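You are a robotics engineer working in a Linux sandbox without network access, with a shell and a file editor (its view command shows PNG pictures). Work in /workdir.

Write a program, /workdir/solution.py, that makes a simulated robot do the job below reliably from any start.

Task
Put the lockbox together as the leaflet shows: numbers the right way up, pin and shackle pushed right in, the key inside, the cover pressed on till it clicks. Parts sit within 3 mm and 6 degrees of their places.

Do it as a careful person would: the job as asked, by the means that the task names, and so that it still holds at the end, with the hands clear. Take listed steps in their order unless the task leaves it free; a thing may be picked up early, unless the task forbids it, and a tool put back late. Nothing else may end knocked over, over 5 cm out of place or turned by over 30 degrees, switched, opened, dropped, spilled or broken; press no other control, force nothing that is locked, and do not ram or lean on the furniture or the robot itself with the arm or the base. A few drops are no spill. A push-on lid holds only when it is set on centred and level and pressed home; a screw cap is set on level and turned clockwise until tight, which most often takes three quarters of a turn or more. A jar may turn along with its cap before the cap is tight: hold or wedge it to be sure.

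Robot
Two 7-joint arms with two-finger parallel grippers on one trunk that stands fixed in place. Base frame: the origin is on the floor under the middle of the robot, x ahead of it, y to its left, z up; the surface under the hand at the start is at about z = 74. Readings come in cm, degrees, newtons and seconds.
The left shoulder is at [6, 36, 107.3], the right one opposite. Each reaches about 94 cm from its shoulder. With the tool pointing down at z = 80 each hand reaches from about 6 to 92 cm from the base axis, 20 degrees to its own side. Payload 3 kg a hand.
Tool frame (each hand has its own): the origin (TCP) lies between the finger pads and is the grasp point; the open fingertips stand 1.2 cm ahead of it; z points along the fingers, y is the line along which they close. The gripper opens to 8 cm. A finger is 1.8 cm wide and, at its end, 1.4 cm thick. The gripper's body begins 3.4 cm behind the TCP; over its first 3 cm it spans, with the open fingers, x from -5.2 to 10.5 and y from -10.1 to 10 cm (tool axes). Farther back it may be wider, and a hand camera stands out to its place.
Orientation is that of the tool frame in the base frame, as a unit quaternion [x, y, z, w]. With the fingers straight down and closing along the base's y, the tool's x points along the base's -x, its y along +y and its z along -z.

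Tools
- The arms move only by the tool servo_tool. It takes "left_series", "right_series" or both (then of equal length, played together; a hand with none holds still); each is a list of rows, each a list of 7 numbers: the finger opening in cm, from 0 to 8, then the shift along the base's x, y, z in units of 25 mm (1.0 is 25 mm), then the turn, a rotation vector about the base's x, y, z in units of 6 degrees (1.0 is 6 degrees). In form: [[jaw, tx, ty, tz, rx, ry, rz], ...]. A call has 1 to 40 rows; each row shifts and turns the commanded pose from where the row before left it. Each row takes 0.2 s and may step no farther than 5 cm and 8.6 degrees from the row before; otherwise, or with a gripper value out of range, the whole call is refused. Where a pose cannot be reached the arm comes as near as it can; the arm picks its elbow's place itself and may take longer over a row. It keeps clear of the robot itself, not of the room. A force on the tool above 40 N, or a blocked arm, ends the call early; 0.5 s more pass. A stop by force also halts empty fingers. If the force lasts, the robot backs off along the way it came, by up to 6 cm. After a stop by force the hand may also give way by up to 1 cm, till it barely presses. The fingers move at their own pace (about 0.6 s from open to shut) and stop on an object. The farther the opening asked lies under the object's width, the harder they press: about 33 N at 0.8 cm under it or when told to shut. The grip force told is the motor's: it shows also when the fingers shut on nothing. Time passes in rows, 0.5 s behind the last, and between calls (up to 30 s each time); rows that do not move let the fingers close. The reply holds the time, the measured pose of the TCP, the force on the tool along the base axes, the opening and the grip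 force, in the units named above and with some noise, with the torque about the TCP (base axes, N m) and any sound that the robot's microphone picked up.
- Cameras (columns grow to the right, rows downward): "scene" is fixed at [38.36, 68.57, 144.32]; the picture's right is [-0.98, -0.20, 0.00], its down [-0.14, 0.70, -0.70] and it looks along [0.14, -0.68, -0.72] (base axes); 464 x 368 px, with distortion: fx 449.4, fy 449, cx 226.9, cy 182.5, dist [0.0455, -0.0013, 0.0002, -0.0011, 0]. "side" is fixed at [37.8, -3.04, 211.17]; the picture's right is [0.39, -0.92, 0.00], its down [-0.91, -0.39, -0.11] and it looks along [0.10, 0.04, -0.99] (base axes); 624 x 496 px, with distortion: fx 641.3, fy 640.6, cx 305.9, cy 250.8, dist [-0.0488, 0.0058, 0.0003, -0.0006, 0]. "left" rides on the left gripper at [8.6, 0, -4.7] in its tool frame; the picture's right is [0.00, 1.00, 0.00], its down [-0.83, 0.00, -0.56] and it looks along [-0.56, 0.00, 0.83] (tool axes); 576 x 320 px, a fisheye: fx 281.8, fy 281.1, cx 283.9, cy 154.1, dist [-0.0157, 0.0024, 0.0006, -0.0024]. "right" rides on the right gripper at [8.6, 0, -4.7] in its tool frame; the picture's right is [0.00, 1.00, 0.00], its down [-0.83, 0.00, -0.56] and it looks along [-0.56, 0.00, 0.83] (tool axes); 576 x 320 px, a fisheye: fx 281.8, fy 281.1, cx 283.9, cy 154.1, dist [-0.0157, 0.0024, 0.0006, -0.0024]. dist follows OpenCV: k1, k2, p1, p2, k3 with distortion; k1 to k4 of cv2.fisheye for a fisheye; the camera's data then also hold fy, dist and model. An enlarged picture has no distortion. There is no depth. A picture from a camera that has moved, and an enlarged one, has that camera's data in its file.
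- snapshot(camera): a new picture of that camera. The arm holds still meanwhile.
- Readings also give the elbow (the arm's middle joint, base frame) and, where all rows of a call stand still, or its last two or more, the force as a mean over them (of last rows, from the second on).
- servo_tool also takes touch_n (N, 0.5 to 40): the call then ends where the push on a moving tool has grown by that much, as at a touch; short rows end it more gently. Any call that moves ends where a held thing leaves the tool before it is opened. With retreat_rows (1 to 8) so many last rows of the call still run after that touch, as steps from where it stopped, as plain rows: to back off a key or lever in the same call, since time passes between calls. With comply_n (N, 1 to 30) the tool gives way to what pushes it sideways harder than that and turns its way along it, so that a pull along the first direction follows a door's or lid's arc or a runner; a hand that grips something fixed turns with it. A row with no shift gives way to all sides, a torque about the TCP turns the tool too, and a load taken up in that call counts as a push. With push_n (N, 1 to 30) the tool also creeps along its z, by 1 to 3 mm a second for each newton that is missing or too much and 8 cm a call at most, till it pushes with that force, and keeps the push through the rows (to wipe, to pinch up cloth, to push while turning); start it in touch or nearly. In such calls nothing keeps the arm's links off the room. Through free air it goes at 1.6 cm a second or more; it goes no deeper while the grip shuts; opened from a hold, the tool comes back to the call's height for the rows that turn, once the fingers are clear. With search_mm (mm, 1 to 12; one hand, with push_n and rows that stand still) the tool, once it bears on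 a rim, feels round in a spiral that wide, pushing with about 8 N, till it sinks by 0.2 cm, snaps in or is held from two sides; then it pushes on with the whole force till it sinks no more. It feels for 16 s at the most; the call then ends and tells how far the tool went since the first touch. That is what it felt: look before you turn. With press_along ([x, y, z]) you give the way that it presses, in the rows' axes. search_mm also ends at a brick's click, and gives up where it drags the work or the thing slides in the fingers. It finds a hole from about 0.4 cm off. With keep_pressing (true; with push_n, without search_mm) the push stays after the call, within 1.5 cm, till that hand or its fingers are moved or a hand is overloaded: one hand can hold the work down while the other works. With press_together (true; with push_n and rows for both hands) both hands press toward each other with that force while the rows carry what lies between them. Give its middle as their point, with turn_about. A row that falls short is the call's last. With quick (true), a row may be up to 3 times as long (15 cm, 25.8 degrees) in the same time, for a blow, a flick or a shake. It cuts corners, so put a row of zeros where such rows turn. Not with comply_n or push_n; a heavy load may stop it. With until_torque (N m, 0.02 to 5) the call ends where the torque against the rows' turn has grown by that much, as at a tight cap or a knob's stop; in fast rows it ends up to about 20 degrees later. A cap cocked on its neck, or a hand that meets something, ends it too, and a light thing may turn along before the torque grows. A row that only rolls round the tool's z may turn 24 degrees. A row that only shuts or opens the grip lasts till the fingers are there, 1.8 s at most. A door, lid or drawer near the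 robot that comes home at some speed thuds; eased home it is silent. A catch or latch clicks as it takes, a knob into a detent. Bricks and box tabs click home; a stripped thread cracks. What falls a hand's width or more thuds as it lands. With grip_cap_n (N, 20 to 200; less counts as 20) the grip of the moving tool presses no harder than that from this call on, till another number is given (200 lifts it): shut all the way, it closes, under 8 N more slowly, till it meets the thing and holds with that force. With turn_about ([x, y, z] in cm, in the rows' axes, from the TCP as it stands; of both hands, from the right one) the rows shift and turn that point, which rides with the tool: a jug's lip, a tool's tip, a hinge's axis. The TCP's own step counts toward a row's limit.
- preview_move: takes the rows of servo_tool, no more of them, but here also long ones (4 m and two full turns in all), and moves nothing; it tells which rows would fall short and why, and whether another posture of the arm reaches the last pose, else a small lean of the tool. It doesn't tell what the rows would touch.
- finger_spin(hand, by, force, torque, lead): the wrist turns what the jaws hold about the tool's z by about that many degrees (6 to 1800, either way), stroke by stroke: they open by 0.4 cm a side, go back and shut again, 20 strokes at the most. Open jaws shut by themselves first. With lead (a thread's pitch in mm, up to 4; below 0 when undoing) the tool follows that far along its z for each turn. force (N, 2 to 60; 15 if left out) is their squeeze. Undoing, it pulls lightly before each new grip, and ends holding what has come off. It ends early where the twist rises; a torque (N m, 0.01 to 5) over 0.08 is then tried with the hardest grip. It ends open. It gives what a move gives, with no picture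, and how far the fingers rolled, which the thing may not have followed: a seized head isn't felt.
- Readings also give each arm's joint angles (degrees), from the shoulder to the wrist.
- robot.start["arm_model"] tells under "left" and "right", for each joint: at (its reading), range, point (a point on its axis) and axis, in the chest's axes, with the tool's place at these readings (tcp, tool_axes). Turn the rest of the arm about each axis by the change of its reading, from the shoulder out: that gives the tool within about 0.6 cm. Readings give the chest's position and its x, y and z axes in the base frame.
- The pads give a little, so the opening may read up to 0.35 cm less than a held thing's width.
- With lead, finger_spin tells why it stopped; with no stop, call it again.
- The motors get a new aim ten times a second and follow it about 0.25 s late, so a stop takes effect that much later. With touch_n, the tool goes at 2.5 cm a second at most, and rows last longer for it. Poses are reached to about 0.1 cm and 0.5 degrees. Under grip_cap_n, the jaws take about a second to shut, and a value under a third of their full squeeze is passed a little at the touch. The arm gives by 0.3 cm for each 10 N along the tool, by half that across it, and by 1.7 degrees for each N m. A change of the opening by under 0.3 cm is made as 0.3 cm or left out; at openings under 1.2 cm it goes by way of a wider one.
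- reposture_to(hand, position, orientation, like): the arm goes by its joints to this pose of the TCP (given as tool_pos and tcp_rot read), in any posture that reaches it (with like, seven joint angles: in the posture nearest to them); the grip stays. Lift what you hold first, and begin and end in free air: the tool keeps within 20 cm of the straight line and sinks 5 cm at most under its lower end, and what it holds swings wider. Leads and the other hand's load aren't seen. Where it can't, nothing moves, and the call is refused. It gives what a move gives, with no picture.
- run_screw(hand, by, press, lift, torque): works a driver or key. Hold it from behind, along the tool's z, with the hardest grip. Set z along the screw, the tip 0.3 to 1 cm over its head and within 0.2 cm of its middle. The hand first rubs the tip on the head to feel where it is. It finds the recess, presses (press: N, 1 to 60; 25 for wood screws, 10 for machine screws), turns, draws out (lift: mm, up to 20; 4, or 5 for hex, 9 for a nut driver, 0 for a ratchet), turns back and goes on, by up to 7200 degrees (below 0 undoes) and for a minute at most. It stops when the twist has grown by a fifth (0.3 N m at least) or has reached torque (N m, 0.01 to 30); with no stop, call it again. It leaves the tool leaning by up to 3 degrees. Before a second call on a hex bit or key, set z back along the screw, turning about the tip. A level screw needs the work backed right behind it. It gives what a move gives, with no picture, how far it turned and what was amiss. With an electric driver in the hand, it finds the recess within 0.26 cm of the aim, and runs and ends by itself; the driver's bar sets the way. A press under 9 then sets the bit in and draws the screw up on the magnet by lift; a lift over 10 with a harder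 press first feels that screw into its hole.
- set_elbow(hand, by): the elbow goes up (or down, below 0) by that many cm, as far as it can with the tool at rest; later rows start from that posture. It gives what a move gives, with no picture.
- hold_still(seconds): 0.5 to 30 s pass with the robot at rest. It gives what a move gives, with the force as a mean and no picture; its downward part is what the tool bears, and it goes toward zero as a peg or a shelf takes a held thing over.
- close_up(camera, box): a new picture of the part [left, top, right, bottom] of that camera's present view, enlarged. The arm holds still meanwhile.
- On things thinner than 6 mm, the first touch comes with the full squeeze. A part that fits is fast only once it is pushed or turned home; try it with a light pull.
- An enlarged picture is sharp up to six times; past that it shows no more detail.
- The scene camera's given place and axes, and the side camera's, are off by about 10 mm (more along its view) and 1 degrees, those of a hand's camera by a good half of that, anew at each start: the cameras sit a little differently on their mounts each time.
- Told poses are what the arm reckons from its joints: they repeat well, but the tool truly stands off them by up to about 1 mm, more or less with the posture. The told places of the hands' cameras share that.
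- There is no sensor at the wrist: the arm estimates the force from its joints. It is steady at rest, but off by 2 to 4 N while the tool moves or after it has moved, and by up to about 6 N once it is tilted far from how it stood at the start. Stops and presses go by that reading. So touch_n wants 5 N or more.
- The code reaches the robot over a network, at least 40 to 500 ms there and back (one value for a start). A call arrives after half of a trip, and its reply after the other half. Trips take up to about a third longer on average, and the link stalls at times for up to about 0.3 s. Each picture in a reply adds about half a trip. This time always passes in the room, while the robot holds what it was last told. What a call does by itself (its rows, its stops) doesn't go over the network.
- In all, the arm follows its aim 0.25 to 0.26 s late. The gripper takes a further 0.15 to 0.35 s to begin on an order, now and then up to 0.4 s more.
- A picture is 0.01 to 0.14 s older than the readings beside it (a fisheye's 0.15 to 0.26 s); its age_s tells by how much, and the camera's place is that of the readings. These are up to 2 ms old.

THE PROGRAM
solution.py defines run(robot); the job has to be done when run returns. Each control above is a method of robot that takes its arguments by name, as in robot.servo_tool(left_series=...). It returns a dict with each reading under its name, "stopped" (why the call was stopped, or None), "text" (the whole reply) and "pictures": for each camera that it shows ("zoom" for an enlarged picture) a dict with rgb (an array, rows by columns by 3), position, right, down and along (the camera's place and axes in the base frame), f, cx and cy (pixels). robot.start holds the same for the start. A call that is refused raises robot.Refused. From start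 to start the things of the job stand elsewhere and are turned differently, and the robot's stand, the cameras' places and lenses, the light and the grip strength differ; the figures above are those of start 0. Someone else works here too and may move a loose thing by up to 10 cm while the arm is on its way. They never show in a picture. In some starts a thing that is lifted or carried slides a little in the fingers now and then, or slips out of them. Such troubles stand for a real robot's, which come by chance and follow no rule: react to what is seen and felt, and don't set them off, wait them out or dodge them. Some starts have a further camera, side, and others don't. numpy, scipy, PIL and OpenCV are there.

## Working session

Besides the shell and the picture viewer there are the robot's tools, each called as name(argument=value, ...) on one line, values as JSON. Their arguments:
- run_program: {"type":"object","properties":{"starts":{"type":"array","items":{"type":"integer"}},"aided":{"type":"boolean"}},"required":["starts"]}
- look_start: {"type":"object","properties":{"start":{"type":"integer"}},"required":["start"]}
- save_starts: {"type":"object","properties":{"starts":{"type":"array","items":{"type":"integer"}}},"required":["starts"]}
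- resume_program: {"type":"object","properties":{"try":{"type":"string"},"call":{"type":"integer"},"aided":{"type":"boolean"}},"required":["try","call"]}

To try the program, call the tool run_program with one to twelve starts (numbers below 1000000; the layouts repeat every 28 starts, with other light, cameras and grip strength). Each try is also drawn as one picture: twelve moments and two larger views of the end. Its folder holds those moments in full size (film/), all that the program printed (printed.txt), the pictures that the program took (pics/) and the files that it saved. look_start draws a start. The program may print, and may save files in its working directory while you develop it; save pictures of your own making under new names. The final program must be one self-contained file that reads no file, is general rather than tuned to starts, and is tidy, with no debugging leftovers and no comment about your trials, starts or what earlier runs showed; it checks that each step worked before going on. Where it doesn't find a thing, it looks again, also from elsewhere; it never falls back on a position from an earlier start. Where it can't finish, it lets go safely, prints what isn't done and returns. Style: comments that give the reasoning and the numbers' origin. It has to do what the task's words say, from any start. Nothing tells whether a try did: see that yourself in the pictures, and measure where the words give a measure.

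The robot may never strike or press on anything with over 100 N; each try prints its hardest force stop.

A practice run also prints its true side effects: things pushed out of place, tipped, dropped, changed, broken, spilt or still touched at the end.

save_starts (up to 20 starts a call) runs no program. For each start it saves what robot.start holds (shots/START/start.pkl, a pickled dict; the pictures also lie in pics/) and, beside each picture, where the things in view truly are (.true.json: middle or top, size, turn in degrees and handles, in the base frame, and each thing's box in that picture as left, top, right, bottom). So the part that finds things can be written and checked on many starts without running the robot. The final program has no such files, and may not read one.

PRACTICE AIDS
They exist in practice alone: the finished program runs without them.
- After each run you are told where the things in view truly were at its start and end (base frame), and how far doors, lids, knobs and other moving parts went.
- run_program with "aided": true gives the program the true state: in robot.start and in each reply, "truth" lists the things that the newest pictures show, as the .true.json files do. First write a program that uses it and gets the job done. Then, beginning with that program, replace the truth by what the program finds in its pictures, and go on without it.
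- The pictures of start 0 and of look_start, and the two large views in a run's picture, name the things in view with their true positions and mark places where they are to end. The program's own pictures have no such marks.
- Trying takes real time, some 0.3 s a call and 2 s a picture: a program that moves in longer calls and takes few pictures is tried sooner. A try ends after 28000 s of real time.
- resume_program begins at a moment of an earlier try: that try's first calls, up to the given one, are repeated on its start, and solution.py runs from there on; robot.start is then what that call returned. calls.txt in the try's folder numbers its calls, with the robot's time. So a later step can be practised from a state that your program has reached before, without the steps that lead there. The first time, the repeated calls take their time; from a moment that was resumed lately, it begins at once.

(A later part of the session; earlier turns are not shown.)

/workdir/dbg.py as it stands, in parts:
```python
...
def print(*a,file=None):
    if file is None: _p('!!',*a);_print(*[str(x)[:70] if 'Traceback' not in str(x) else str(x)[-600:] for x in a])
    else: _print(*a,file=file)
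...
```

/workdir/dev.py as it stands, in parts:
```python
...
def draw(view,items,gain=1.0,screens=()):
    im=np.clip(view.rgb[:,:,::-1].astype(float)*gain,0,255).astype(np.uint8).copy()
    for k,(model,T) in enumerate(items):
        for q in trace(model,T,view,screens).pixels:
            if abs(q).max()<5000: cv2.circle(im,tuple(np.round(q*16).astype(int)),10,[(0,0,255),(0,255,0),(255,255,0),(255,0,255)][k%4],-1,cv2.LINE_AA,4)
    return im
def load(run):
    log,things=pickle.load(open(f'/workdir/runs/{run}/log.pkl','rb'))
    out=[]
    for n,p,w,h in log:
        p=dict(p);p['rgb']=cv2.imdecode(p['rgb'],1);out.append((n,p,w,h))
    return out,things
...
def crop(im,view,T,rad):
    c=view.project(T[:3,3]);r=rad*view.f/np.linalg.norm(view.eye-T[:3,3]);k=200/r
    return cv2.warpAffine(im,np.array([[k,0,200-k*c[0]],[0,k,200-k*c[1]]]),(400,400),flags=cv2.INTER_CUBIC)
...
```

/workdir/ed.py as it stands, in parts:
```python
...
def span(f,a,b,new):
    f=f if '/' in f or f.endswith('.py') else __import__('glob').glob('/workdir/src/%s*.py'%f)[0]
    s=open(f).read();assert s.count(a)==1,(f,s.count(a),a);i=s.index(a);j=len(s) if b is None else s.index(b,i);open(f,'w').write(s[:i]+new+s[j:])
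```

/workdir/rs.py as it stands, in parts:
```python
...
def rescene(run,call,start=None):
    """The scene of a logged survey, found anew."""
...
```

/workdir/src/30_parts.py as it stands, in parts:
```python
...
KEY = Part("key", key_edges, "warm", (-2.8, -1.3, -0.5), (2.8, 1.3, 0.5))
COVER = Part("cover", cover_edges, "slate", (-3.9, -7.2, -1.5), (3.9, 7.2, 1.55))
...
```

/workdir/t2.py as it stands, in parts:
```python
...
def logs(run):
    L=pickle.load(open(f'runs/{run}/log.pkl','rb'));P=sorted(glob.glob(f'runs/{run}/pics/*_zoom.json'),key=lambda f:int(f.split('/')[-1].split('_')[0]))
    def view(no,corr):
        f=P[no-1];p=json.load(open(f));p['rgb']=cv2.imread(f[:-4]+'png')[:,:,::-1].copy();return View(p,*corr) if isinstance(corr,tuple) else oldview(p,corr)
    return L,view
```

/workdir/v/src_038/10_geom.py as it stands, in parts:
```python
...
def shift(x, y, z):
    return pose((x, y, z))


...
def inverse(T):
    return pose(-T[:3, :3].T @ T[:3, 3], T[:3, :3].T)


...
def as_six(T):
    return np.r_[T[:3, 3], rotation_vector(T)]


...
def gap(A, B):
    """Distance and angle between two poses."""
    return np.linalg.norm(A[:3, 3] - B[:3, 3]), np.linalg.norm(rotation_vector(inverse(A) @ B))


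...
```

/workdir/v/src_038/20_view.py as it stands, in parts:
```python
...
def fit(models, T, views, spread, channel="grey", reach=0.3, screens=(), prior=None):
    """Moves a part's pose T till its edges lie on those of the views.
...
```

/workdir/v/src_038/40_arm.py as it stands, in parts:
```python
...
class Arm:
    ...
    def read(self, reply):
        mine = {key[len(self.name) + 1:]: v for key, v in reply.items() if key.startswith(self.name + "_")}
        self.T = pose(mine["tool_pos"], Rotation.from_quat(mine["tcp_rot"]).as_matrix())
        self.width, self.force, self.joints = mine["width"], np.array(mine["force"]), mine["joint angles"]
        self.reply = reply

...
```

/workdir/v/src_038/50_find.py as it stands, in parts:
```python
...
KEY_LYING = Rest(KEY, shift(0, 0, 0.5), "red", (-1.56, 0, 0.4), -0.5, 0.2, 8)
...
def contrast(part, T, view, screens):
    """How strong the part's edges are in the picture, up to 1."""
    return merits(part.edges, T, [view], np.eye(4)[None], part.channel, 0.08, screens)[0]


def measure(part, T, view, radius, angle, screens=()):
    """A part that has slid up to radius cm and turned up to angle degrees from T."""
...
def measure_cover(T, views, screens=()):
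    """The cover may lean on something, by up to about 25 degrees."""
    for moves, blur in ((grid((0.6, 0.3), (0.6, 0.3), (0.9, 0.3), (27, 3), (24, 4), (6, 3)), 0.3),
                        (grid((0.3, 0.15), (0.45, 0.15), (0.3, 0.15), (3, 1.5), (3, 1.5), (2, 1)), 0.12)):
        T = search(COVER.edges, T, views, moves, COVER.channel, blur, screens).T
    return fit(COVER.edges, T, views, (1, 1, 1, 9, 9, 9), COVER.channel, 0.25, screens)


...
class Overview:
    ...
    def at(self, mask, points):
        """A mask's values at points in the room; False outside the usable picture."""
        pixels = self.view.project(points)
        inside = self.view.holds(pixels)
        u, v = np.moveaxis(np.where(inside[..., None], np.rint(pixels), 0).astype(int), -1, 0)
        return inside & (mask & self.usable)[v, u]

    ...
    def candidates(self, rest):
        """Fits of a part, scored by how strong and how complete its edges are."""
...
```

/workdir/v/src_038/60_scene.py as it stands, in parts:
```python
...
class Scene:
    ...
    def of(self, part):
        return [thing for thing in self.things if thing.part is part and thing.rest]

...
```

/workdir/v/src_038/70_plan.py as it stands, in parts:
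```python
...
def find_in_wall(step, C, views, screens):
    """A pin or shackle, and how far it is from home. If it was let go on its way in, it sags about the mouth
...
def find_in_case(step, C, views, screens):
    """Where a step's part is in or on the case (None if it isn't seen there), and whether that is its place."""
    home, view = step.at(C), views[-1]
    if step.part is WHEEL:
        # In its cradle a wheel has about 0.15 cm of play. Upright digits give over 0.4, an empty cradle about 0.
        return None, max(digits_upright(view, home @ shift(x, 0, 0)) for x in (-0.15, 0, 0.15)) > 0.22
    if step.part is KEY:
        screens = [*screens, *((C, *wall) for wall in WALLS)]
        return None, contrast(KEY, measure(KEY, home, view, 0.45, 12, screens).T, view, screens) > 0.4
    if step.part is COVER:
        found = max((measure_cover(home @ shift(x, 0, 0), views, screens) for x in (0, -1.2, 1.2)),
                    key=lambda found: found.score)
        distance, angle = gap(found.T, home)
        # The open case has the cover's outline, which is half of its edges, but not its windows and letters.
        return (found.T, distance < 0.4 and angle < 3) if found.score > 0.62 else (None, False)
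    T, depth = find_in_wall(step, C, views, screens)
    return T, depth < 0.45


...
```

```bash
cd /workdir; cat dbg.py ed.py show.sh xr.py rs.py t2.py q.py; ls runs | tail -20
```

```text
# ===== development hooks =====
import pickle as _pk, time as _tm, traceback as _tb
np.set_printoptions(suppress=True,precision=2,linewidth=220)
MOST_MOVES=26;DROPS=[]
_LOG=[];_J=[];_ST={'n':0,'job':None,'pic':0}
class _Robot:
    def __init__(s,r): s._r=r;s.start=r.start;s.Refused=r.Refused
    def __getattr__(s,k):
        f=getattr(s._r,k)
        def g(**kw):
            job=_ST['job'];key=[q for q in kw if q.endswith('_series')]
            if k=='servo_tool' and job and job.move and _ST.get('rows') is not None:
                rows=kw[key[0]];n=_ST['rows']
                if n<len(rows):
                    _ST['rows']=None
                    if n: f(**{**kw,key[0]:rows[:n]});_ST['n']+=1
                    _ST['n']+=1;r=dict(f(**{key[0]:[[min(8,job.move.grip.width+1)]+[0]*6]*2}));r['stopped']='injected: the held thing left the tool'
                    _p('   stop INJECTED at',r[key[0][:-7]+'_tool_pos']);return r
                _ST['rows']-=len(rows)
            _ST['n']+=1;r=f(**kw)
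            if k=='close_up': _ST['pic']+=1
            if r.get('truth'): _ST['truth']=r['truth']
            if k=='servo_tool':
                h=[l for l in r['text'].split('\n') if l.startswith('heard')]
                if r['stopped'] or h: _p('   stop',(r['stopped'] or '')[:90],h)
            if k=='servo_tool' and 'short' in r['text']: _p('   short',r['text'][:160].replace('\n',' '))
            if 'clock' in r: _ST['t']=r['clock']
            if k=='servo_tool':
                h='left' if 'left_series' in kw else 'right';_J.append((_ST['n'],h,r[h+'_tool_pos'],r[h+'_joint angles']))
            if k=='preview_move' and 'fall short' in r['text']: _p('   preview',r['text'][:200].replace('\n',' '))
            return r
        return g
def _p(*a):
  with open('dbg.txt','a') as f: print('[%d] %.0fs'%(_ST['n'],_ST.get('t',0)),*a,file=f)
_print=print
def print(*a,file=None):
    if file is None: _p('!!',*a);_print(*[str(x)[:70] if 'Traceback' not in str(x) else str(x)[-600:] for x in a])
    else: _print(*a,file=file)
def _note(name,view,items,screens=()):
    im=view.rgb[:,:,::-1].copy()
    for k,(m,T) in enumerate(items):
        for q in trace(m,T,view,screens).pixels:
            if abs(q).max()<5000: cv2.circle(im,tuple(np.round(q*16).astype(int)),10,[(0,0,255),(0,255,0),(255,255,0)][k%3],-1,cv2.LINE_AA,4)
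    cv2.putText(im,'%d %s'%(_ST['n'],name),(4,16),0,.55,(0,255,255),1)
    cv2.imwrite('n%03d_%s.jpg'%(_ST['n'],name.split()[0]),im,[1,80])
_look_in=Arm.look_in
def _li(s,box):
    v=_look_in(s,box);v.no=_ST['pic'];v.corr=(s.T,s.mount);return v
Arm.look_in=_li
def _rec(kind,view,**kw): _LOG.append(dict(kind=kind,no=view.no,call=_ST['n'],corr=view.corr,**kw))
_measure,_mc,_mh,_ms=measure,measure_cover,measure_held,measure_slide
def measure(part,T,view,radius,angle,screens=()):
    f=_measure(part,T,view,radius,angle,screens);_p('  measure',part.name,'%.2f'%f.score,as_six(inverse(T)@f.T)[[0,1,2,5]])
    _note('%s %.2f'%(part.name,f.score),view,[(part.edges,f.T)],screens);_rec('measure',view,part=part.name,T=T,out=f.T,score=f.score,screens=screens);return f
def measure_cover(T,views,screens=()):
    f=_mc(T,views,screens)
    if len(views)==1:
        _p('  measure cover %.2f'%f.score,as_six(inverse(T)@f.T));_note('cover %.2f'%f.score,views[0],[(COVER.edges,f.T)],screens);_rec('cover',views[0],T=T,out=f.T,score=f.score,screens=screens)
    return f
def measure_held(part,T,view,screens):
    f=_mh(part,T,view,screens);_p('  held',part.name,'%.2f'%f.score,as_six(inverse(view.tool)@f.T@inverse(T)@view.tool))
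    _note('held %.2f'%f.score,view,[(part.edges,f.T)],screens);_rec('held',view,part=part.name,T=T,out=f.T,score=f.score,screens=screens);return f
def measure_slide(part,T,view,way,distances,screens):
    f=_ms(part,T,view,way,distances,screens);_p('  slide %.2f'%f.score,'%.2f'%((f.T-T)[:3,3]@way))
    _note('slide %.2f'%f.score,view,[(part.edges,f.T)],screens);_rec('slide',view,T=T,out=f.T,score=f.score,screens=screens,way=way);return f
def _wrap(cls,name,after=None,before=None):
    f=getattr(cls,name)
    def g(s,*a,**k):
        if before: before(s,*a,**k)
        r=f(s,*a,**k)
        if after: after(s,r,*a,**k)
        return r
    setattr(cls,name,g)
def _desc(m):
    return 'none' if not m else '%s at %s %d, %s arm, cost %.1f (grip %d lean %d) %s'%(m.thing.part.name,m.thing.T[:2,3].round(1),yaw_of(m.thing.T),m.arm.name,m.cost,m.grip.cost,np.linalg.norm(lean_and_yaw(m.thing.T@m.grip.G)[0]),'' if m.place is None else '-> %s %d'%(m.place[:2,3],yaw_of(m.place)))
_wrap(Planner,'next_move',lambda s,r:_p('PLAN',s.steps[0].name,':',_desc(r)))
_wrap(Arm,'calibrate',lambda s,r:_p('cal',s.name,'%.2f'%s.calibration,as_six(inverse(s.told_mount)@s.mount)))
_wrap(Job,'feel_table',lambda s,r,a:_p('table %.3f'%s.table,a.force))
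def _map(job,*a):
    sc=job.scene;_p('SURVEY',*['%s(%.1f %.1f %d)'%(t.part.name,*t.T[:2,3],yaw_of(t.T)) for t in sc.things if t.rest])
    h=sc.heights();im=np.zeros(MAP_SHAPE+(3,),np.uint8);im[sc.bare]=(200,200,200);k=h>job.table
    im[k]=cv2.applyColorMap(np.uint8(np.clip((h-74)*30,0,255)),cv2.COLORMAP_JET)[k];cv2.imwrite('map%03d.png'%_ST['n'],np.ascontiguousarray(im[::-1,::-1]))
    _LOG.append(dict(kind='survey',call=_ST['n'],views=[(o.view.no,o.view.corr) for o in sc.overviews],table=job.table,done=[STEPS.index(s) for s in job.done],things=[(t.part.name,t.T) for t in sc.things]))
_wrap(Job,'survey',_map)
_wrap(Job,'take',lambda s,r,m:_p('  taken, width',m.arm.width))
_wrap(Job,'lower',lambda s,r,arm,goal,*a:_p('  lowered',(arm.T-goal)[:3,3],arm.force,'rows left',_ST.get('rows')))
_wrap(Job,'slide_home',lambda s,r,arm,step:_p('  slide_home',r,as_six(inverse(step.at(s.scene.case.T))@arm.T@inverse(s.G)),arm.force))
_du=digits_upright
def digits_upright(view,W):
    r=_du(view,W);abs(r)>.15 and _p('  digits %.2f'%r);return r
_fic=find_in_case
def find_in_case(step,C,views,screens):
    r=_fic(step,C,views,screens);_rec('review',views[-1],step=STEPS.index(step),C=C,out=r,screens=screens,camera=views[-1].camera)
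    _p('  review',step.name,r[1],'' if r[0] is None else as_six(inverse(step.at(C))@r[0]))
    _note('review',views[-1],[(step.part.edges,step.at(C) if r[0] is None else r[0])],screens)
    return r
_wrap(Job,'review',lambda s,r,*a:_p('REVIEW done:',len(s.done)))
_wrap(Arm,'unwind',lambda s,r:_p('  unwound',s.name,s.joints))
_wrap(Job,'press_on',lambda s,r,arm,home:_p('  press_on',r,(arm.T-home)[:3,3],arm.force))
_wrap(Job,'__init__',lambda s,r,*a:_ST.update(job=s))
_wrap(Job,'take',None,lambda s,m:_arm_drop(m))
def _arm_drop(m):
    _ST['rows']=None
    for k,(name,rows) in enumerate(DROPS):
        if name==m.thing.part.name: _ST['rows']=rows;del DROPS[k];break
_run=run
def run(robot):
    t=_tm.time()
    try: _run(_Robot(robot))
    except Exception: print(_tb.format_exc())
    _pk.dump(_LOG,open('log.pkl','wb'));_pk.dump(_J,open('joints.pkl','wb'));_p('real %.0fs pics %d'%(_tm.time()-t,_ST['pic']))
def sub(f,a,b):
    f=f if '/' in f or f.endswith('.py') else __import__('glob').glob('/workdir/src/%s*.py'%f)[0]
    s=open(f).read();assert s.count(a)==1,(f,s.count(a),a);open(f,'w').write(s.replace(a,b))
def span(f,a,b,new):
    f=f if '/' in f or f.endswith('.py') else __import__('glob').glob('/workdir/src/%s*.py'%f)[0]
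    s=open(f).read();assert s.count(a)==1,(f,s.count(a),a);i=s.index(a);j=len(s) if b is None else s.index(b,i);open(f,'w').write(s[:i]+new+s[j:])
#!/bin/bash
# show.sh run [from to]
awk -F'[][]' -v a=${2:-0} -v b=${3:-99999} '$2>=a && $2<=b' runs/$1/dbg.txt | grep -v "${X:-measure \|lowered\|digits\|taken\|force on the tool changed\|slide [01]\|REVIEW}" | sed 's/; the commanded pose.*//; s/; another posture.*/ (other posture)/; s/(1 is at the shoulder)//; s/hand would fall short: row[^(]*//' | cut -c1-${W:-150}

import pickle
np.set_printoptions(suppress=True,precision=2,linewidth=200)
def revive(robot,run,start):
    L=pickle.load(open('/workdir/runs/%s/log.pkl'%run,'rb'));now=robot.start
    robot.start=pickle.load(open('/workdir/shots/%d/start.pkl'%start,'rb'))
    arms=[Arm(robot,'left'),Arm(robot,'right')];r=robot.hold_still(seconds=.5)
    for l in open('/workdir/runs/%s/dbg.txt'%run):
        if ' cal ' in l:
            a=arms[l.split()[3]=='right'];a.mount=a.told_mount@as_pose(np.array(l.split('[')[2].split(']')[0].split(),float))
    for a in arms: a.read(r);a.jaw=a.width
    return arms,L
def save(name,view,items=()):
    im=view.rgb[:,:,::-1].copy()
    for k,(m,T) in enumerate(items):
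        for q in trace(m,T,view,()).pixels:
            if abs(q).max()<5000: cv2.circle(im,tuple(np.round(q*16).astype(int)),10,[(0,0,255),(0,255,0),(255,255,0)][k%3],-1,cv2.LINE_AA,4)
    cv2.imwrite('x_%s.png'%name,im);pickle.dump(view,open('x_%s.pkl'%name,'wb')) if 0 else None
def truths(a,C,names):
    for t in a.reply.get('truth',[]):
        if any(n in t['name'] for n in names): print('  truth',t['name'],carry(inverse(C),t['centre']),round(t['yaw']-yaw_of(C),2))
from t2 import *
import types
def rescene(run,call,start=None):
    """The scene of a logged survey, found anew."""
    L,view=logs(run);S=[e for e in L if e['kind']=='survey'];e=[e for e in S if e['call']==call][0]
    views=[view(*v) for v in e['views']];n=sorted(v[0] for v in e['views'])
    pk=json.load(open(sorted(glob.glob(f'runs/{run}/pics/*_zoom.json'),key=lambda f:int(f.split('/')[-1].split('_')[0]))[n[3]]))
    mount=e['views'][0][1][1];T=hand_pose((38,5,0),0,-20);T=raised(T,e['table']+38-(T@mount)[2,3])
    ahead=view(n[3]+1,(T,mount));lf=find_leaflet(ahead,e['table'])
    sc=Scene(views,lf.T if lf.score>.4 else None,find_near_edge(views[3],e['table']),e['table'])
    sc.find([CASE_STANDING],1,[]);done=[STEPS[k] for k in e['done']];todo=[s for s in STEPS if s not in done]
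    for s in done: sc.add(Thing(s.part,None,s.at(sc.case.T)))
    for part,rests in RESTS.items(): sc.find(rests,sum(s.part is part for s in todo)-len(sc.of(part)),[])
    st=pickle.load(open('shots/%d/start.pkl'%(int(run.split('start')[1])%28),'rb'))
    rb=types.SimpleNamespace(start=st);arms=[Arm(rb,'left'),Arm(rb,'right')]
    print(*['%s(%.1f %.1f %d)'%(t.part.name,*t.T[:2,3],yaw_of(t.T)) for t in sc.things if t.rest])
    return sc,arms,todo,views
def desc(m):
    return 'none' if not m else '%s at %s %d, %s arm, cost %.1f (grip %d lean %d) %s'%(m.thing.part.name,m.thing.T[:2,3].round(1),yaw_of(m.thing.T),m.arm.name,m.cost,m.grip.cost,np.linalg.norm(lean_and_yaw(m.thing.T@m.grip.G)[0]),'' if m.place is None else '-> %s %d'%(m.place[:2,3],yaw_of(m.place)))
from dev import *
def logs(run):
    L=pickle.load(open(f'runs/{run}/log.pkl','rb'));P=sorted(glob.glob(f'runs/{run}/pics/*_zoom.json'),key=lambda f:int(f.split('/')[-1].split('_')[0]))
    def view(no,corr):
        f=P[no-1];p=json.load(open(f));p['rgb']=cv2.imread(f[:-4]+'png')[:,:,::-1].copy();return View(p,*corr) if isinstance(corr,tuple) else oldview(p,corr)
    return L,view
from t2 import *
for run in ['034_start2','038_start6','038_start7','038_start8','038_start9','038_start10']:
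    L,view=logs(run);vs=[];last=0
    for e in L:
        if e['kind']=='review' and e['step']==6:
            v=view(e['no'],e['corr']);vs=(vs if e['call']-last<14 else [])+[v];last=e['call']
            f=max((measure_cover(e['C']@shift(x,0,0),vs,e['screens']) for x in (0,-1.2,1.2)),key=lambda f:f.score)
            print(run,e['call'],len(vs),'%.2f'%f.score,'letters %.2f'%contrast(replace(COVER,edges=letter_edges),f.T,v,e['screens']),as_six(inverse(e['C'])@f.T).round(2))
031_start13
031_start27
032_start13
032_start27
033_start0
033_start1
033_start3
033_start5
034_start2
034_start5
035_start2
036_start5
037_start2
038_start10
038_start4
038_start6
038_start7
038_start8
038_start9
039_start9
```

```bash
cd /workdir; export OMP_NUM_THREADS=1; cat dev.py; python3 q.py; for r in 038_start6 038_start7 038_start8 038_start9 038_start10; do echo == $r; grep -A0 "measure cover\|review cover" runs/$r/dbg.txt | tail -8; done; diff v/src_038/30_parts.py src/30_parts.py; diff v/src_038/50_find.py src/50_find.py
```

```text
import glob,pickle,sys,cv2,numpy as np
np.set_printoptions(suppress=True,linewidth=200,precision=3)
for _f in sorted(glob.glob('/workdir/src/[0-8]*.py')): exec(compile(open(_f).read(),_f,'exec'))
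from mont import mont
MOUNT = shift(8.58, 0, -4.765) @ turn(Y, -34.2) @ turn(Z, 90)
def oldview(p,corr=np.eye(4)):
    u,_,vt=np.linalg.svd(np.array([p['right'],p['down'],p['along']]).T);told=pose(p['position'],u@vt)
    v=View(p,told@inverse(MOUNT),MOUNT@corr);v.told=told;return v
from lay import truth
def draw(view,items,gain=1.0,screens=()):
    im=np.clip(view.rgb[:,:,::-1].astype(float)*gain,0,255).astype(np.uint8).copy()
    for k,(model,T) in enumerate(items):
        for q in trace(model,T,view,screens).pixels:
            if abs(q).max()<5000: cv2.circle(im,tuple(np.round(q*16).astype(int)),10,[(0,0,255),(0,255,0),(255,255,0),(255,0,255)][k%4],-1,cv2.LINE_AA,4)
    return im
def load(run):
    log,things=pickle.load(open(f'/workdir/runs/{run}/log.pkl','rb'))
    out=[]
    for n,p,w,h in log:
        p=dict(p);p['rgb']=cv2.imdecode(p['rgb'],1);out.append((n,p,w,h))
    return out,things
from scipy.optimize import least_squares
def tru(t,z=None):
    c=np.array(t['centre'],float)
    if z is not None:c[2]=z
    return pose(c)@turn(Z,t['yaw'])
def dimfit(make,d0,groups,spread,channel='grey',reaches=(8,5,3,3),dw=None,verbose=True,screens=()):
    """make(d,k)->model for view k ; groups: list of [T,views]; refines d and T"""
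    d=np.array(d0,float);dw=np.ones(len(d))*2 if dw is None else np.array(dw,float);spread=np.array(spread,float)
    T0=[g[0] for g in groups]
    for r in reaches:
        n=len(d);H=np.diag(dw**2)*1.0;b=-H@(d-d0);parts=[];allm=[]
        for gi,g in enumerate(groups):
            T,views=g[:2];J=[];M=[];W=[]
            for v in views:
                t=trace(make(d,v),T,v,());o,sl,ins=find_edges(v,channel,t,r);ok=ins&(sl>.012)
                cols=[]
                for k in range(n+6):
                    e=np.zeros(n+6);e[k]=1e-4
                    ed=make(d+e[:n],v)(carry(inverse(T),v.eye))
                    if len(ed.points)!=len(t.points): cols.append(np.zeros(len(o)));continue
                    cols.append(((v.project(carry(T@as_pose(e[n:]),ed.points))-t.pixels)*t.normals).sum(1)/1e-4)
                J.append(np.array(cols).T[ok]);M.append(o[ok]);W.append(np.minimum(sl[ok]/.036,1))
            J=np.concatenate(J);M=np.concatenate(M);W=np.concatenate(W)/(1+(M/(r/3))**2)**2/4
            A=J.T@(J*W[:,None]);c=J.T@(M*W);S=np.diag(1/spread**2);A[n:,n:]+=S;c[n:]-=S@as_six(inverse(T0[gi])@T)
            K=A[:n,n:]@np.linalg.inv(A[n:,n:]);H+=A[:n,:n]-K@A[n:,:n];b+=c[:n]-K@c[n:];parts.append((A,c));allm.append(M)
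        dd=np.linalg.solve(H,b);d=d+dd
        for g,(A,c) in zip(groups,parts): g[0]=g[0]@as_pose(np.linalg.solve(A[n:,n:],c[n:]-A[n:,:n]@dd))
        if verbose: print(r,'d',d,'med',np.median(abs(np.concatenate(allm))).round(2))
    return d
RUNS=['009_start0','009_start1']+['010_start%d'%i for i in range(2,14)]
def groups(name,runs=RUNS):
    cal=pickle.load(open('/workdir/v/cal.pkl','rb'));out=[]
    for r in runs:
        log,th=load(r)
        for t in th:
            if t['name']!=name: continue
            C=np.array(t['centre']);vs=[]
            for n,p,w,h in log:
                if n==name:
                    v=oldview(p,cal[r,h]);v.run=r
                    if np.linalg.norm(carry(inverse(v.told),C)[:2])<2.5: vs.append(v)
            if vs: out.append([tru(t),vs,t,r])
    return out
def crop(im,view,T,rad):
    c=view.project(T[:3,3]);r=rad*view.f/np.linalg.norm(view.eye-T[:3,3]);k=200/r
    return cv2.warpAffine(im,np.array([[k,0,200-k*c[0]],[0,k,200-k*c[1]]]),(400,400),flags=cv2.INTER_CUBIC)
import json
def pic(run,n,corr=np.eye(4)):
    p=json.load(open(f'/workdir/runs/{run}/pics/{n}_zoom.json'));p['rgb']=cv2.imread(f'/workdir/runs/{run}/pics/{n}_zoom.png')[:,:,::-1].copy();return oldview(p,corr)
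034_start2 441 1 0.53 letters 0.10 [-0.16 -0.34 -0.9   1.99 15.66  0.14]
034_start2 446 2 0.39 letters 0.44 [ 0.38 -0.36 -1.    4.53 11.98  2.86]
034_start2 451 3 0.39 letters 0.26 [ -0.43   0.04  -1.23  -3.98 -17.69  -0.68]
034_start2 529 1 0.55 letters 0.57 [-0.13 -0.26  0.45  8.62 -4.73  2.42]
034_start2 534 2 0.72 letters 0.98 [ 0.07  0.    0.02 -0.09  0.74  0.12]
038_start6 471 1 0.53 letters 0.57 [-0.48 -0.64  0.95 15.56 -6.49  3.61]
038_start6 475 2 0.73 letters 0.99 [-0.11 -0.05  0.05 -0.26  1.15 -0.36]
038_start7 415 1 0.57 letters 0.51 [-0.13 -0.48  0.51  9.83 -4.71  3.04]
038_start8 796 1 0.61 letters 0.37 [-0.36 -0.45  0.7  11.89 -5.25  2.97]
038_start8 799 2 0.68 letters 0.99 [-0.07 -0.03  0.01 -0.33  1.53 -0.2 ]
038_start9 720 1 0.50 letters 0.22 [ 0.35  0.25 -1.05  0.9  -0.12  0.09]
038_start9 724 2 0.47 letters 0.46 [ 0.58  0.17 -1.18  5.27  9.34  2.02]
038_start9 729 3 0.59 letters 0.11 [ 0.13  0.07 -0.33 -0.22 -0.42 -0.13]
038_start9 765 1 0.71 letters 0.99 [-0.02 -0.05 -0.01 -0.03 -0.23 -0.13]
038_start10 428 1 0.55 letters 0.59 [-0.41 -0.37  0.6   9.83 -4.53  1.98]
== 038_start6
[411] 553s   measure cover 0.99 [-0.09  0.02  0.11 -1.28  0.98  0.59]
[415] 557s   measure cover 0.99 [ 0.02 -0.04  0.01  0.18  0.09  0.  ]
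--
[471] 642s   measure cover 0.48 [-0.27 -0.11 -0.17 -0.81 -4.37  1.69]
[471] 642s   measure cover 0.48 [ 0.82 -0.32  0.57 11.03 -9.4   2.3 ]
[471] 642s   measure cover 0.34 [ 0.29 -0.29 -0.59 -0.34 22.42 -8.84]
[471] 642s   review cover False 
[475] 646s   review cover True [-0.11 -0.05  0.05 -0.26  1.15 -0.35]
== 038_start7
[371] 635s   measure cover 0.91 [-0.01 -0.03 -0.03 -0.32 -0.74 -0.17]
[374] 639s   measure cover 0.93 [-0.04  0.02  0.04  0.01 -0.19  0.07]
--
[415] 715s   measure cover 0.72 [ 0.1  -0.17 -0.04  0.03  0.27  0.49]
[415] 715s   measure cover 0.54 [ 0.94 -0.82  0.91 16.71 -6.57  4.49]
[415] 715s   measure cover 0.46 [-0.84 -0.32 -0.87 -8.95  0.87 -2.36]
[415] 715s   review cover True [ 0.1  -0.17 -0.04  0.03  0.27  0.49]
== 038_start8
[766] 1001s   measure cover 0.91 [ 0.02 -0.25 -0.07  0.37  1.31 -0.28]
[770] 1005s   measure cover 0.93 [-0.05  0.01  0.01  0.04  0.14  0.01]
--
[796] 1046s   measure cover 0.57 [-0.32  0.01  0.23  0.85 -5.1   2.32]
[796] 1046s   measure cover 0.61 [ 0.84 -0.45  0.7  11.89 -5.25  2.97]
[796] 1046s   measure cover 0.33 [ -0.76  -0.35  -1.06 -27.16 -18.71  -1.42]
[796] 1046s   review cover False 
[799] 1049s   review cover True [-0.07 -0.03  0.01 -0.33  1.54 -0.21]
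== 038_start9
--
[734] 905s   measure cover 0.99 [ 0.13  0.07 -0.05  0.52 -0.6   0.06]
[738] 909s   measure cover 0.94 [ 0.06  0.03  0.02 -0.07  0.5   0.  ]
--
[765] 949s   measure cover 0.71 [-0.02 -0.05 -0.01 -0.03 -0.23 -0.13]
[765] 949s   measure cover 0.51 [ 0.85 -0.62  0.87 15.37 -6.83  3.56]
[765] 949s   measure cover 0.30 [ 0.5  -0.52 -1.1   1.05 20.7  -8.63]
[765] 949s   review cover True [-0.02 -0.05 -0.01 -0.03 -0.23 -0.13]
== 038_start10
[363] 483s   measure cover 0.96 [-0.04  0.04 -0.02  0.85 -0.84  0.12]
[367] 487s   measure cover 0.92 [ 0.03  0.01  0.04 -0.1   0.09  0.01]
--
[428] 579s   measure cover 0.71 [-0.18 -0.09 -0.    0.13  0.33 -0.48]
[428] 579s   measure cover 0.55 [ 0.79 -0.37  0.6   9.86 -4.62  1.99]
[428] 579s   measure cover 0.30 [  0.3   -0.41  -0.87  -0.52  24.21 -10.  ]
[428] 579s   review cover True [-0.18 -0.09 -0.    0.13  0.33 -0.48]
114a115,122
> def letter_edges(eye):
>     """The straight strokes of the word KEYS on the cover."""
>     return join(*(line((*a, 0.35), (*b, 0.35), inward, 0.11) for a, b, inward in (
>         ((-2.14, -5.82), (-2.14, -4.65), -X), ((-0.96, -5.82), (-0.96, -4.65), -X),
>         ((-0.96, -5.82), (-0.04, -5.82), -Y), ((-0.96, -4.65), (-0.04, -4.65), Y),
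>         ((0.44, -5.82), (0.44, -5.35), -X), ((0.75, -5.82), (0.75, -5.35), X))))
> 
> 
116c124
<     """The plate, its three windows and the straight strokes of the word KEYS."""
---
>     """The plate, its letters and its three windows."""
118c126
<     found = [box_outline((-3.89, -7.2, 0), (3.89, 7.2, top), eye)]
---
>     found = [box_outline((-3.89, -7.2, 0), (3.89, 7.2, top), eye), letter_edges(eye)]
127,130d134
<     for a, b, inward in (((-2.14, -5.82), (-2.14, -4.65), -X), ((-0.96, -5.82), (-0.96, -4.65), -X),
<                          ((-0.96, -5.82), (-0.04, -5.82), -Y), ((-0.96, -4.65), (-0.04, -4.65), Y),
<                          ((0.44, -5.82), (0.44, -5.35), -X), ((0.75, -5.82), (0.75, -5.35), X)):
<         found.append(line((*a, top), (*b, top), inward, 0.11))
```

```bash
cd /workdir; export OMP_NUM_THREADS=1; cat > q.py <<'E'
from t2 import *
import time
for run in ['033_start0','033_start1','033_start3','033_start5','034_start2','034_start5','038_start6','038_start7','038_start8','038_start9','038_start10']:
    L,view=logs(run);vs=[];last=0
    for e in L:
        if e['kind']=='review' and e['step']==6:
            v=view(e['no'],e['corr']);vs=(vs if e['call']-last<14 else [])+[v];last=e['call']
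            f=measure(COVER,e['C'],v,0.75,5,e['screens'])
            g=fit(COVER.edges,f.T,vs,(1,1,1,9,9,9),COVER.channel,0.25,e['screens'])
            print(run,e['call'],len(vs),*['%.2f letters %.2f %s |'%(f.score,contrast(replace(COVER,edges=letter_edges),f.T,v,e['screens']),as_six(inverse(e['C'])@f.T).round(2)) for f in (f,g)])
E
python3 q.py
```

```text
034_start2 441 1 0.40 letters 0.17 [-0.   -0.54  0.    0.    0.    0.03] | 0.50 letters 0.12 [-0.03 -0.43 -0.33 -0.37 -0.31  0.04] |
034_start2 446 2 0.49 letters 0.30 [-0.87 -0.29  0.01  0.   -0.   -0.2 ] | 0.38 letters 0.32 [-0.84 -0.36 -0.04  0.82 -1.09  0.3 ] |
034_start2 451 3 0.33 letters 0.09 [ 0.04 -0.47  0.   -0.   -0.    0.1 ] | 0.44 letters 0.08 [-0.02 -0.46 -0.31  0.35 -0.21  0.03] |
034_start2 529 1 0.72 letters 0.99 [ 0.06  0.01 -0.01  0.   -0.    0.16] | 0.72 letters 0.99 [ 0.06  0.01 -0.03  0.01 -0.21  0.17] |
034_start2 534 2 0.75 letters 0.98 [ 0.11 -0.02 -0.02  0.    0.01  0.09] | 0.72 letters 0.98 [ 0.07  0.    0.02 -0.1   0.74  0.12] |
038_start6 471 1 0.71 letters 0.99 [-0.14 -0.07  0.01 -0.    0.   -0.02] | 0.71 letters 0.99 [-0.14 -0.06  0.02 -0.1   0.15 -0.03] |
038_start6 475 2 0.78 letters 0.99 [-0.06 -0.06 -0.01  0.    0.01 -0.31] | 0.68 letters 0.99 [-0.14 -0.06  0.04 -0.02  0.42 -0.03] |
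038_start7 415 1 0.72 letters 0.99 [ 0.09 -0.17 -0.02  0.    0.    0.49] | 0.72 letters 0.99 [ 0.1  -0.17 -0.04  0.    0.25  0.49] |
038_start8 796 1 0.51 letters 0.98 [-0.31 -0.02  0.    0.   -0.    2.37] | 0.57 letters 0.97 [-0.32  0.02  0.22  0.71 -5.03  2.3 ] |
038_start8 799 2 0.69 letters 0.99 [-0.09 -0.06 -0.01  0.    0.01  0.42] | 0.68 letters 0.99 [-0.07 -0.03  0.02 -0.28  1.52 -0.18] |
038_start9 720 1 0.36 letters 0.19 [ 0.05 -0.04 -0.    0.    0.   -0.14] | 0.65 letters 0.13 [ 0.11  0.08 -0.3  -0.18 -0.67 -0.14] |
038_start9 724 2 0.37 letters -0.01 [-0.1  -0.07 -0.   -0.    0.   -0.19] | 0.58 letters 0.09 [ 0.11  0.06 -0.32 -0.08 -0.41 -0.16] |
038_start9 729 3 0.44 letters 0.14 [ 0.32 -0.16 -0.   -0.   -0.   -1.28] | 0.37 letters 0.11 [ 0.28  0.03 -0.3   0.13 -1.7  -1.67] |
038_start9 765 1 0.71 letters 0.99 [-0.02 -0.05 -0.   -0.   -0.   -0.13] | 0.71 letters 0.99 [-0.02 -0.05 -0.01 -0.05 -0.21 -0.13] |
038_start10 428 1 0.71 letters 0.99 [-0.18 -0.08 -0.    0.    0.   -0.49] | 0.71 letters 0.99 [-0.18 -0.09 -0.    0.08  0.28 -0.49] |
```

```bash
cd /workdir; export OMP_NUM_THREADS=1; python3 - <<'E'
from ed import *
span('70','''        found = max((measure_cover(home @ shift(x, 0, 0)''','''    T, depth = find_in_wall(step, C, views, screens)''','''        tilted = (measure_cover(home @ shift(x, 0, 0), views, screens) for x in (0, -1.2, 1.2))
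        for T, score, _ in itertools.chain([measure(COVER, home, view, 0.75, 5, screens)], tilted):
            # The open case has the cover's outline too, so the letters decide: they give 0.98, the case under 0.6.
            if score > COVER.seen and contrast(replace(COVER, edges=letter_edges), T, view, screens) > 0.75:
                distance, angle = gap(T, home)
                return T, distance < 0.45 and angle < 3
        return None, False
''')
E
ls runs/038_start4 | head -30; ls runs/038_start4/film; ./show.sh 038_start4 | tail -22
```

```text
calls.txt
dbg.txt
film
film.png
joints.pkl
log.pkl
map066.png
map342.png
map403.png
map468.png
map557.png
map621.png
map685.png
n071_wheel.jpg
n073_wheel.jpg
n083_held.jpg
n084_case.jpg
n096_case.jpg
n097_review.jpg
n106_wheel.jpg
n110_wheel.jpg
n121_held.jpg
n122_case.jpg
n134_held.jpg
n135_case.jpg
n146_case.jpg
n147_review.jpg
n152_wheel.jpg
n155_wheel.jpg
n164_held.jpg
00_0s.png
01_37s.png
02_66s.png
03_111s.png
04_142s.png
05_207s.png
06_260s.png
07_359s.png
08_445s.png
09_619s.png
10_725s.png
11_833s.png
[460] 560s   review key False 
[468] 571s   review key False 
[468] 571s SURVEY case(40.4 -6.4 37) cover(63.1 24.6 7) key(50.9 -2.5 2)
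[468] 571s PLAN key : none
[468] 571s !! there is no way to get at the key; looking again
[523] 642s   unwound left [-9.4, -48.8, -10.7, 164.7, -9.1, 64.0, -12.3]
[537] 656s   review key False 
[547] 668s   review key False 
[557] 680s   review key False 
[557] 680s SURVEY case(40.5 -6.4 37) cover(46.1 24.0 67)
[603] 730s   review key False 
[612] 741s   review key False 
[621] 752s   review key False 
[621] 752s SURVEY case(40.4 -6.4 37) cover(46.1 23.9 67)
[653] 789s   unwound left [-9.5, -48.7, -10.8, 164.5, -9.0, 64.1, -12.7]
[667] 803s   review key False 
[676] 813s   review key False 
[685] 825s   review key False 
[685] 825s SURVEY case(40.4 -6.3 37) cover(46.1 24.0 67)
[685] 825s !! the key is nowhere that a hand could take it
[688] 833s !! not done: key, cover
[688] 833s real 386s pics 136
```

View /workdir/start0/pics/000_side.png

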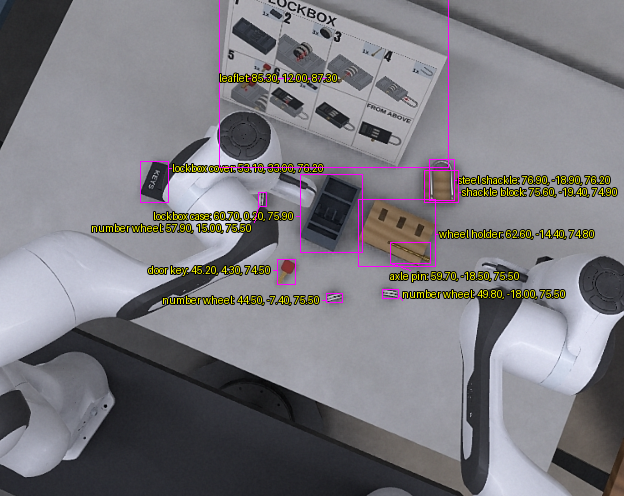

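```bash
cd /workdir; export OMP_NUM_THREADS=1; cat > q.py <<'E'
from rs import *
sc,arms,todo,views=rescene('038_start4',468)
k=sc.of(KEY)[0];ims=[]
for o in sc.overviews:
    if o.at(o.usable,k.T[:3,3]): ims.append(crop(draw(o.view,[(KEY.edges,k.T)]),o.view,k.T,6)); print(contrast(KEY,k.T,o.view,o.hand))
cv2.imwrite('v/a.png',np.hstack(ims))
E
python3 q.py; grep -i "key" runs/038_start4/printed.txt | tail -3
```

```text
case(40.4 -6.4 37) cover(63.1 24.6 7) key(50.9 -2.5 2)
0.842433512210846
0.8658763766288757
0.49122855067253113
there is no way to get at the key; looking again
the key is nowhere that a hand could take it
not done: key, cover
```

View /workdir/v/a.png

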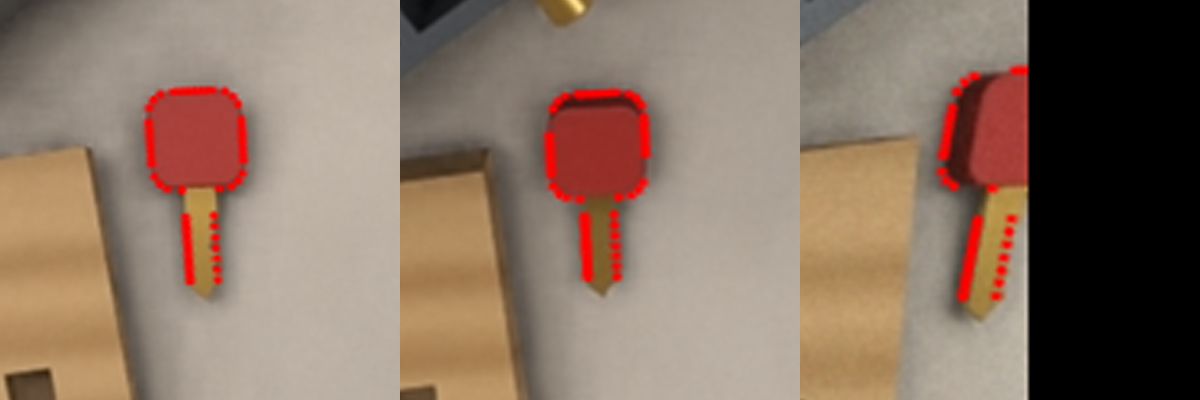

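```bash
cd /workdir; export OMP_NUM_THREADS=1; cat > q.py <<'E'
from rs import *
sc,arms,todo,views=rescene('038_start4',557)
ims=[]
for o in sc.overviews:
    o.untaken[:]=o.usable
    print([ (round(f.score,2),f.T[:2,3].round(1)) for f in o.candidates(KEY_LYING)])
    ims.append(cv2.resize(o.view.rgb[:,:,::-1],(400,375)))
cv2.imwrite('v/a.png',np.vstack([np.hstack(ims[:3]),np.hstack(ims[3:])]))
E
python3 q.py; X=zzz ./show.sh 038_start4 468 557 | cut -c1-140
```

```text
case(40.5 -6.4 37) cover(46.1 24.0 67) key(50.9 -2.5 2)
[]
[]
[(np.float64(0.84), array([50.9, -2.5]))]
[(np.float64(0.82), array([51.1, -2.5]))]
[]
[(np.float64(0.82), array([50.9, -2.6]))]
[468] 571s   measure key 0.11 [-0.25  0.37 -0.    7.73]
[468] 571s   review key False 
[468] 571s REVIEW done: 5
[468] 571s SURVEY case(40.4 -6.4 37) cover(63.1 24.6 7) key(50.9 -2.5 2)
[468] 571s PLAN key : none
[468] 571s !! there is no way to get at the key; looking again
[476] 585s   measure cover 0.99 [ 0.08  0.02 -0.01  0.68 -1.36  0.22]
[480] 589s   measure cover 0.93 [ 0.01  0.02  0.05 -0.02 -0.19  0.24]
[484] 594s   lowered [-0.05 -0.03  0.04] [ 0.  -0.4  0.7] rows left None
[488] 599s   taken, width 1.26
[493] 609s   lowered [ 0.03 -0.01  0.21] [ 0.2 -0.7  1.1] rows left None
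[523] 642s   unwound left [-9.4, -48.8, -10.7, 164.7, -9.1, 64.0, -12.3]
[536] 656s   measure case 0.99 [-0.02  0.05  0.01 -0.06]
[537] 656s   measure key 0.21 [-0.44  0.07  0.    2.76]
[537] 656s   review key False 
[546] 668s   measure case 0.98 [-0.02  0.02  0.   -0.17]
[547] 668s   measure key 0.17 [-0.14  0.06  0.    1.89]
[547] 668s   review key False 
[556] 680s   measure case 0.97 [ 0.02  0.04  0.01 -0.02]
[557] 680s   measure key 0.08 [-0.19  0.48 -0.   12.06]
[557] 680s   review key False 
[557] 680s REVIEW done: 5
[557] 680s SURVEY case(40.5 -6.4 37) cover(46.1 24.0 67)
```

```bash
cd /workdir; diff v/src_038/60_scene.py src/60_scene.py; diff v/src_038/80_job.py src/80_job.py | head -60; export OMP_NUM_THREADS=1; cat > q.py <<'E'
from rs import *
sc,arms,todo,views=rescene('038_start4',468);k=sc.of(KEY)[0]
L,view=logs('038_start4')
print([(e['kind'],e['call']) for e in L if e['call']>330 and e['kind']=='survey'])
E
python3 q.py; ./show.sh 038_start4 330 468
```

```text
386,387c386,387
<         """From 0.6 cm above home a chamfered plug under the cover enters the key's pocket and centres it, which
<         takes more than a touch. The catches then snap at about 18 N; the robot stops by itself at 40."""
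---
>         """Chamfers under the cover centre it from 1.5 cm above home on, which takes more than a touch. Its catches
>         then snap at 18 to 30 N; the robot stops by itself at 40. After each stop the hand eases off."""
390,393c390,394
<         if self.lower(arm, raised(home, 0.85), 0.25):
<             for force in (22, 10):
<                 if not arm.clicked:
<                     arm.move(raised(home, -1.2), step=0.1, touch_n=force)
---
>         arm.go(raised(home, 1.8), step=0.5)
>         for force in (15, 25, 31, 35):
>             arm.move(raised(home, -1.2), step=0.1, touch_n=force)
>             if arm.clicked or arm.T[2, 3] - home[2, 3] > 0.75:
>                 break
case(40.4 -6.4 37) cover(63.1 24.6 7) key(50.9 -2.5 2)
[('survey', 342), ('survey', 403), ('survey', 468), ('survey', 557), ('survey', 621), ('survey', 685)]
[331] 423s   review key False 
[336] 426s   review key False 
[342] 433s   review key False 
[342] 433s SURVEY case(40.5 -6.4 36) cover(63.2 24.5 7) key(50.9 -2.6 2)
[342] 433s PLAN key : none
[342] 433s !! there is no way to get at the key; looking again
[371] 466s   unwound left [-9.3, -48.8, -11.1, 164.6, -9.1, 64.1, -12.7]
[387] 482s   review key False 
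[393] 486s   review key False 
[403] 498s   review key False 
[403] 498s SURVEY case(40.4 -6.4 37) cover(63.2 24.6 7) key(51.0 -2.5 2)
[403] 498s PLAN key : none
[403] 498s !! there is no way to get at the key; looking again
[450] 549s   review key False 
[460] 560s   review key False 
[468] 571s   review key False 
[468] 571s SURVEY case(40.4 -6.4 37) cover(63.1 24.6 7) key(50.9 -2.5 2)
[468] 571s PLAN key : none
[468] 571s !! there is no way to get at the key; looking again
```

```bash
cd /workdir; export OMP_NUM_THREADS=1; python3 - <<'E'
import pickle
s=pickle.load(open('shots/0/start.pkl','rb'));print(s.keys())
import json,glob
print(open(glob.glob('shots/0/pics/*side.true.json')[0]).read()[:1500].replace('\n','').replace('  ',''))
E
cat lay.py | head -20; tail -12 runs/038_start4/printed.txt | cut -c1-200
```

```text
dict_keys(['stopped', 'text', 'clock', 'left_tool_pos', 'left_tcp_rot', 'left_force', 'left_wrist_torque', 'left_width', 'left_finger_force', 'left_joint angles', 'left_elbow', 'right_tool_pos', 'right_tcp_rot', 'right_force', 'right_wrist_torque', 'right_width', 'right_finger_force', 'right_joint angles', 'right_elbow', 'chest position', 'chest axes', 'pictures', 'arm_model'])
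{"time_s": 0.0, "things": [{"name": "lockbox case", "centre": [60.7, 0.2, 75.9], "size": [7.8, 14.4, 3.8], "yaw": 89.0, "tilt": 0, "foot_top_z": [74.0, 77.8], "box": [300, 174, 362, 252]}, {"name": "number wheel", "centre": [49.8, -18.0, 75.5], "size": [1.2, 3.1, 3.1], "yaw": -166.0, "tilt": 0, "foot_top_z": [74.0, 77.1], "box": [382, 289, 398, 298]}, {"name": "number wheel", "centre": [44.5, -7.4, 75.5], "size": [1.2, 3.1, 3.1], "yaw": -142.0, "tilt": 0, "foot_top_z": [74.0, 77.1], "box": [326, 293, 342, 302]}, {"name": "number wheel", "centre": [57.9, 15.0, 75.5], "size": [1.2, 3.1, 3.1], "yaw": -71.0, "tilt": 0, "foot_top_z": [74.0, 77.1], "box": [258, 192, 266, 206]}, {"name": "axle pin", "centre": [59.7, -18.5, 75.5], "size": [9.1, 1.3, 1.3], "yaw": -91.0, "tilt": 0, "foot_top_z": [74.8, 76.1], "box": [390, 242, 430, 263]}, {"name": "steel shackle", "centre": [76.9, -18.9, 76.2], "size": [5.7, 9.0, 1.0], "yaw": -68.0, "tilt": 0, "foot_top_z": [75.7, 76.8], "box": [429, 159, 454, 200]}, {"name": "door key", "centre": [45.2, 4.3, 74.5], "size": [5.6, 2.6, 1.0], "yaw": 174.0, "tilt": 0, "foot_top_z": [74.0, 75.0], "box": [277, 259, 295, 284]}, {"name": "lockbox cover", "centre": [53.1, 33.0, 76.2], "size": [7.8, 14.4, 3.1], "yaw": -178.0, "tilt": 14, "foot_top_z": [72.9, 79.5], "box": [140, 161, 168, 202]}, {"name": "cover rest block", "centre": [54.1, 27.2, 75.2], "size": [9.2, 12.0, 2.4], "yaw": -91.0, "tilt": 0, "foot_top_z": [74.0, 76.4]}, {"name": "leaflet", "centre": 
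import json,glob,pickle
def truth(s):
    T={}
    for f in sorted(glob.glob(f'/workdir/shots/{s}/pics/*.true.json')):
        for t in json.load(open(f))['things']:
            T[(t['name'],tuple(t['centre']))]=t
    return [t for k,t in sorted(T.items())]
if __name__=='__main__':
  for s in range(28):
    T=truth(s)
    def f(n): return ' '.join('(%.0f,%.0f,%.1f y%d t%d)'%(*t['centre'],t['yaw'],t['tilt']) for t in T if t['name']==n)
    print(s,'case',f('lockbox case'),'cover',f('lockbox cover'),'pin',f('axle pin'),'shk',f('steel shackle'),'leaf',f('leaflet'))
  print(set((t['name'],tuple(t['size'])) for s in range(28) for t in truth(s)))
the left hand has lost what it held; looking again
there is no way to get at the key; looking again
there is no way to get at the key; looking again
there is no way to get at the key; looking again
the key is nowhere that a hand could take it
not done: key, cover
```

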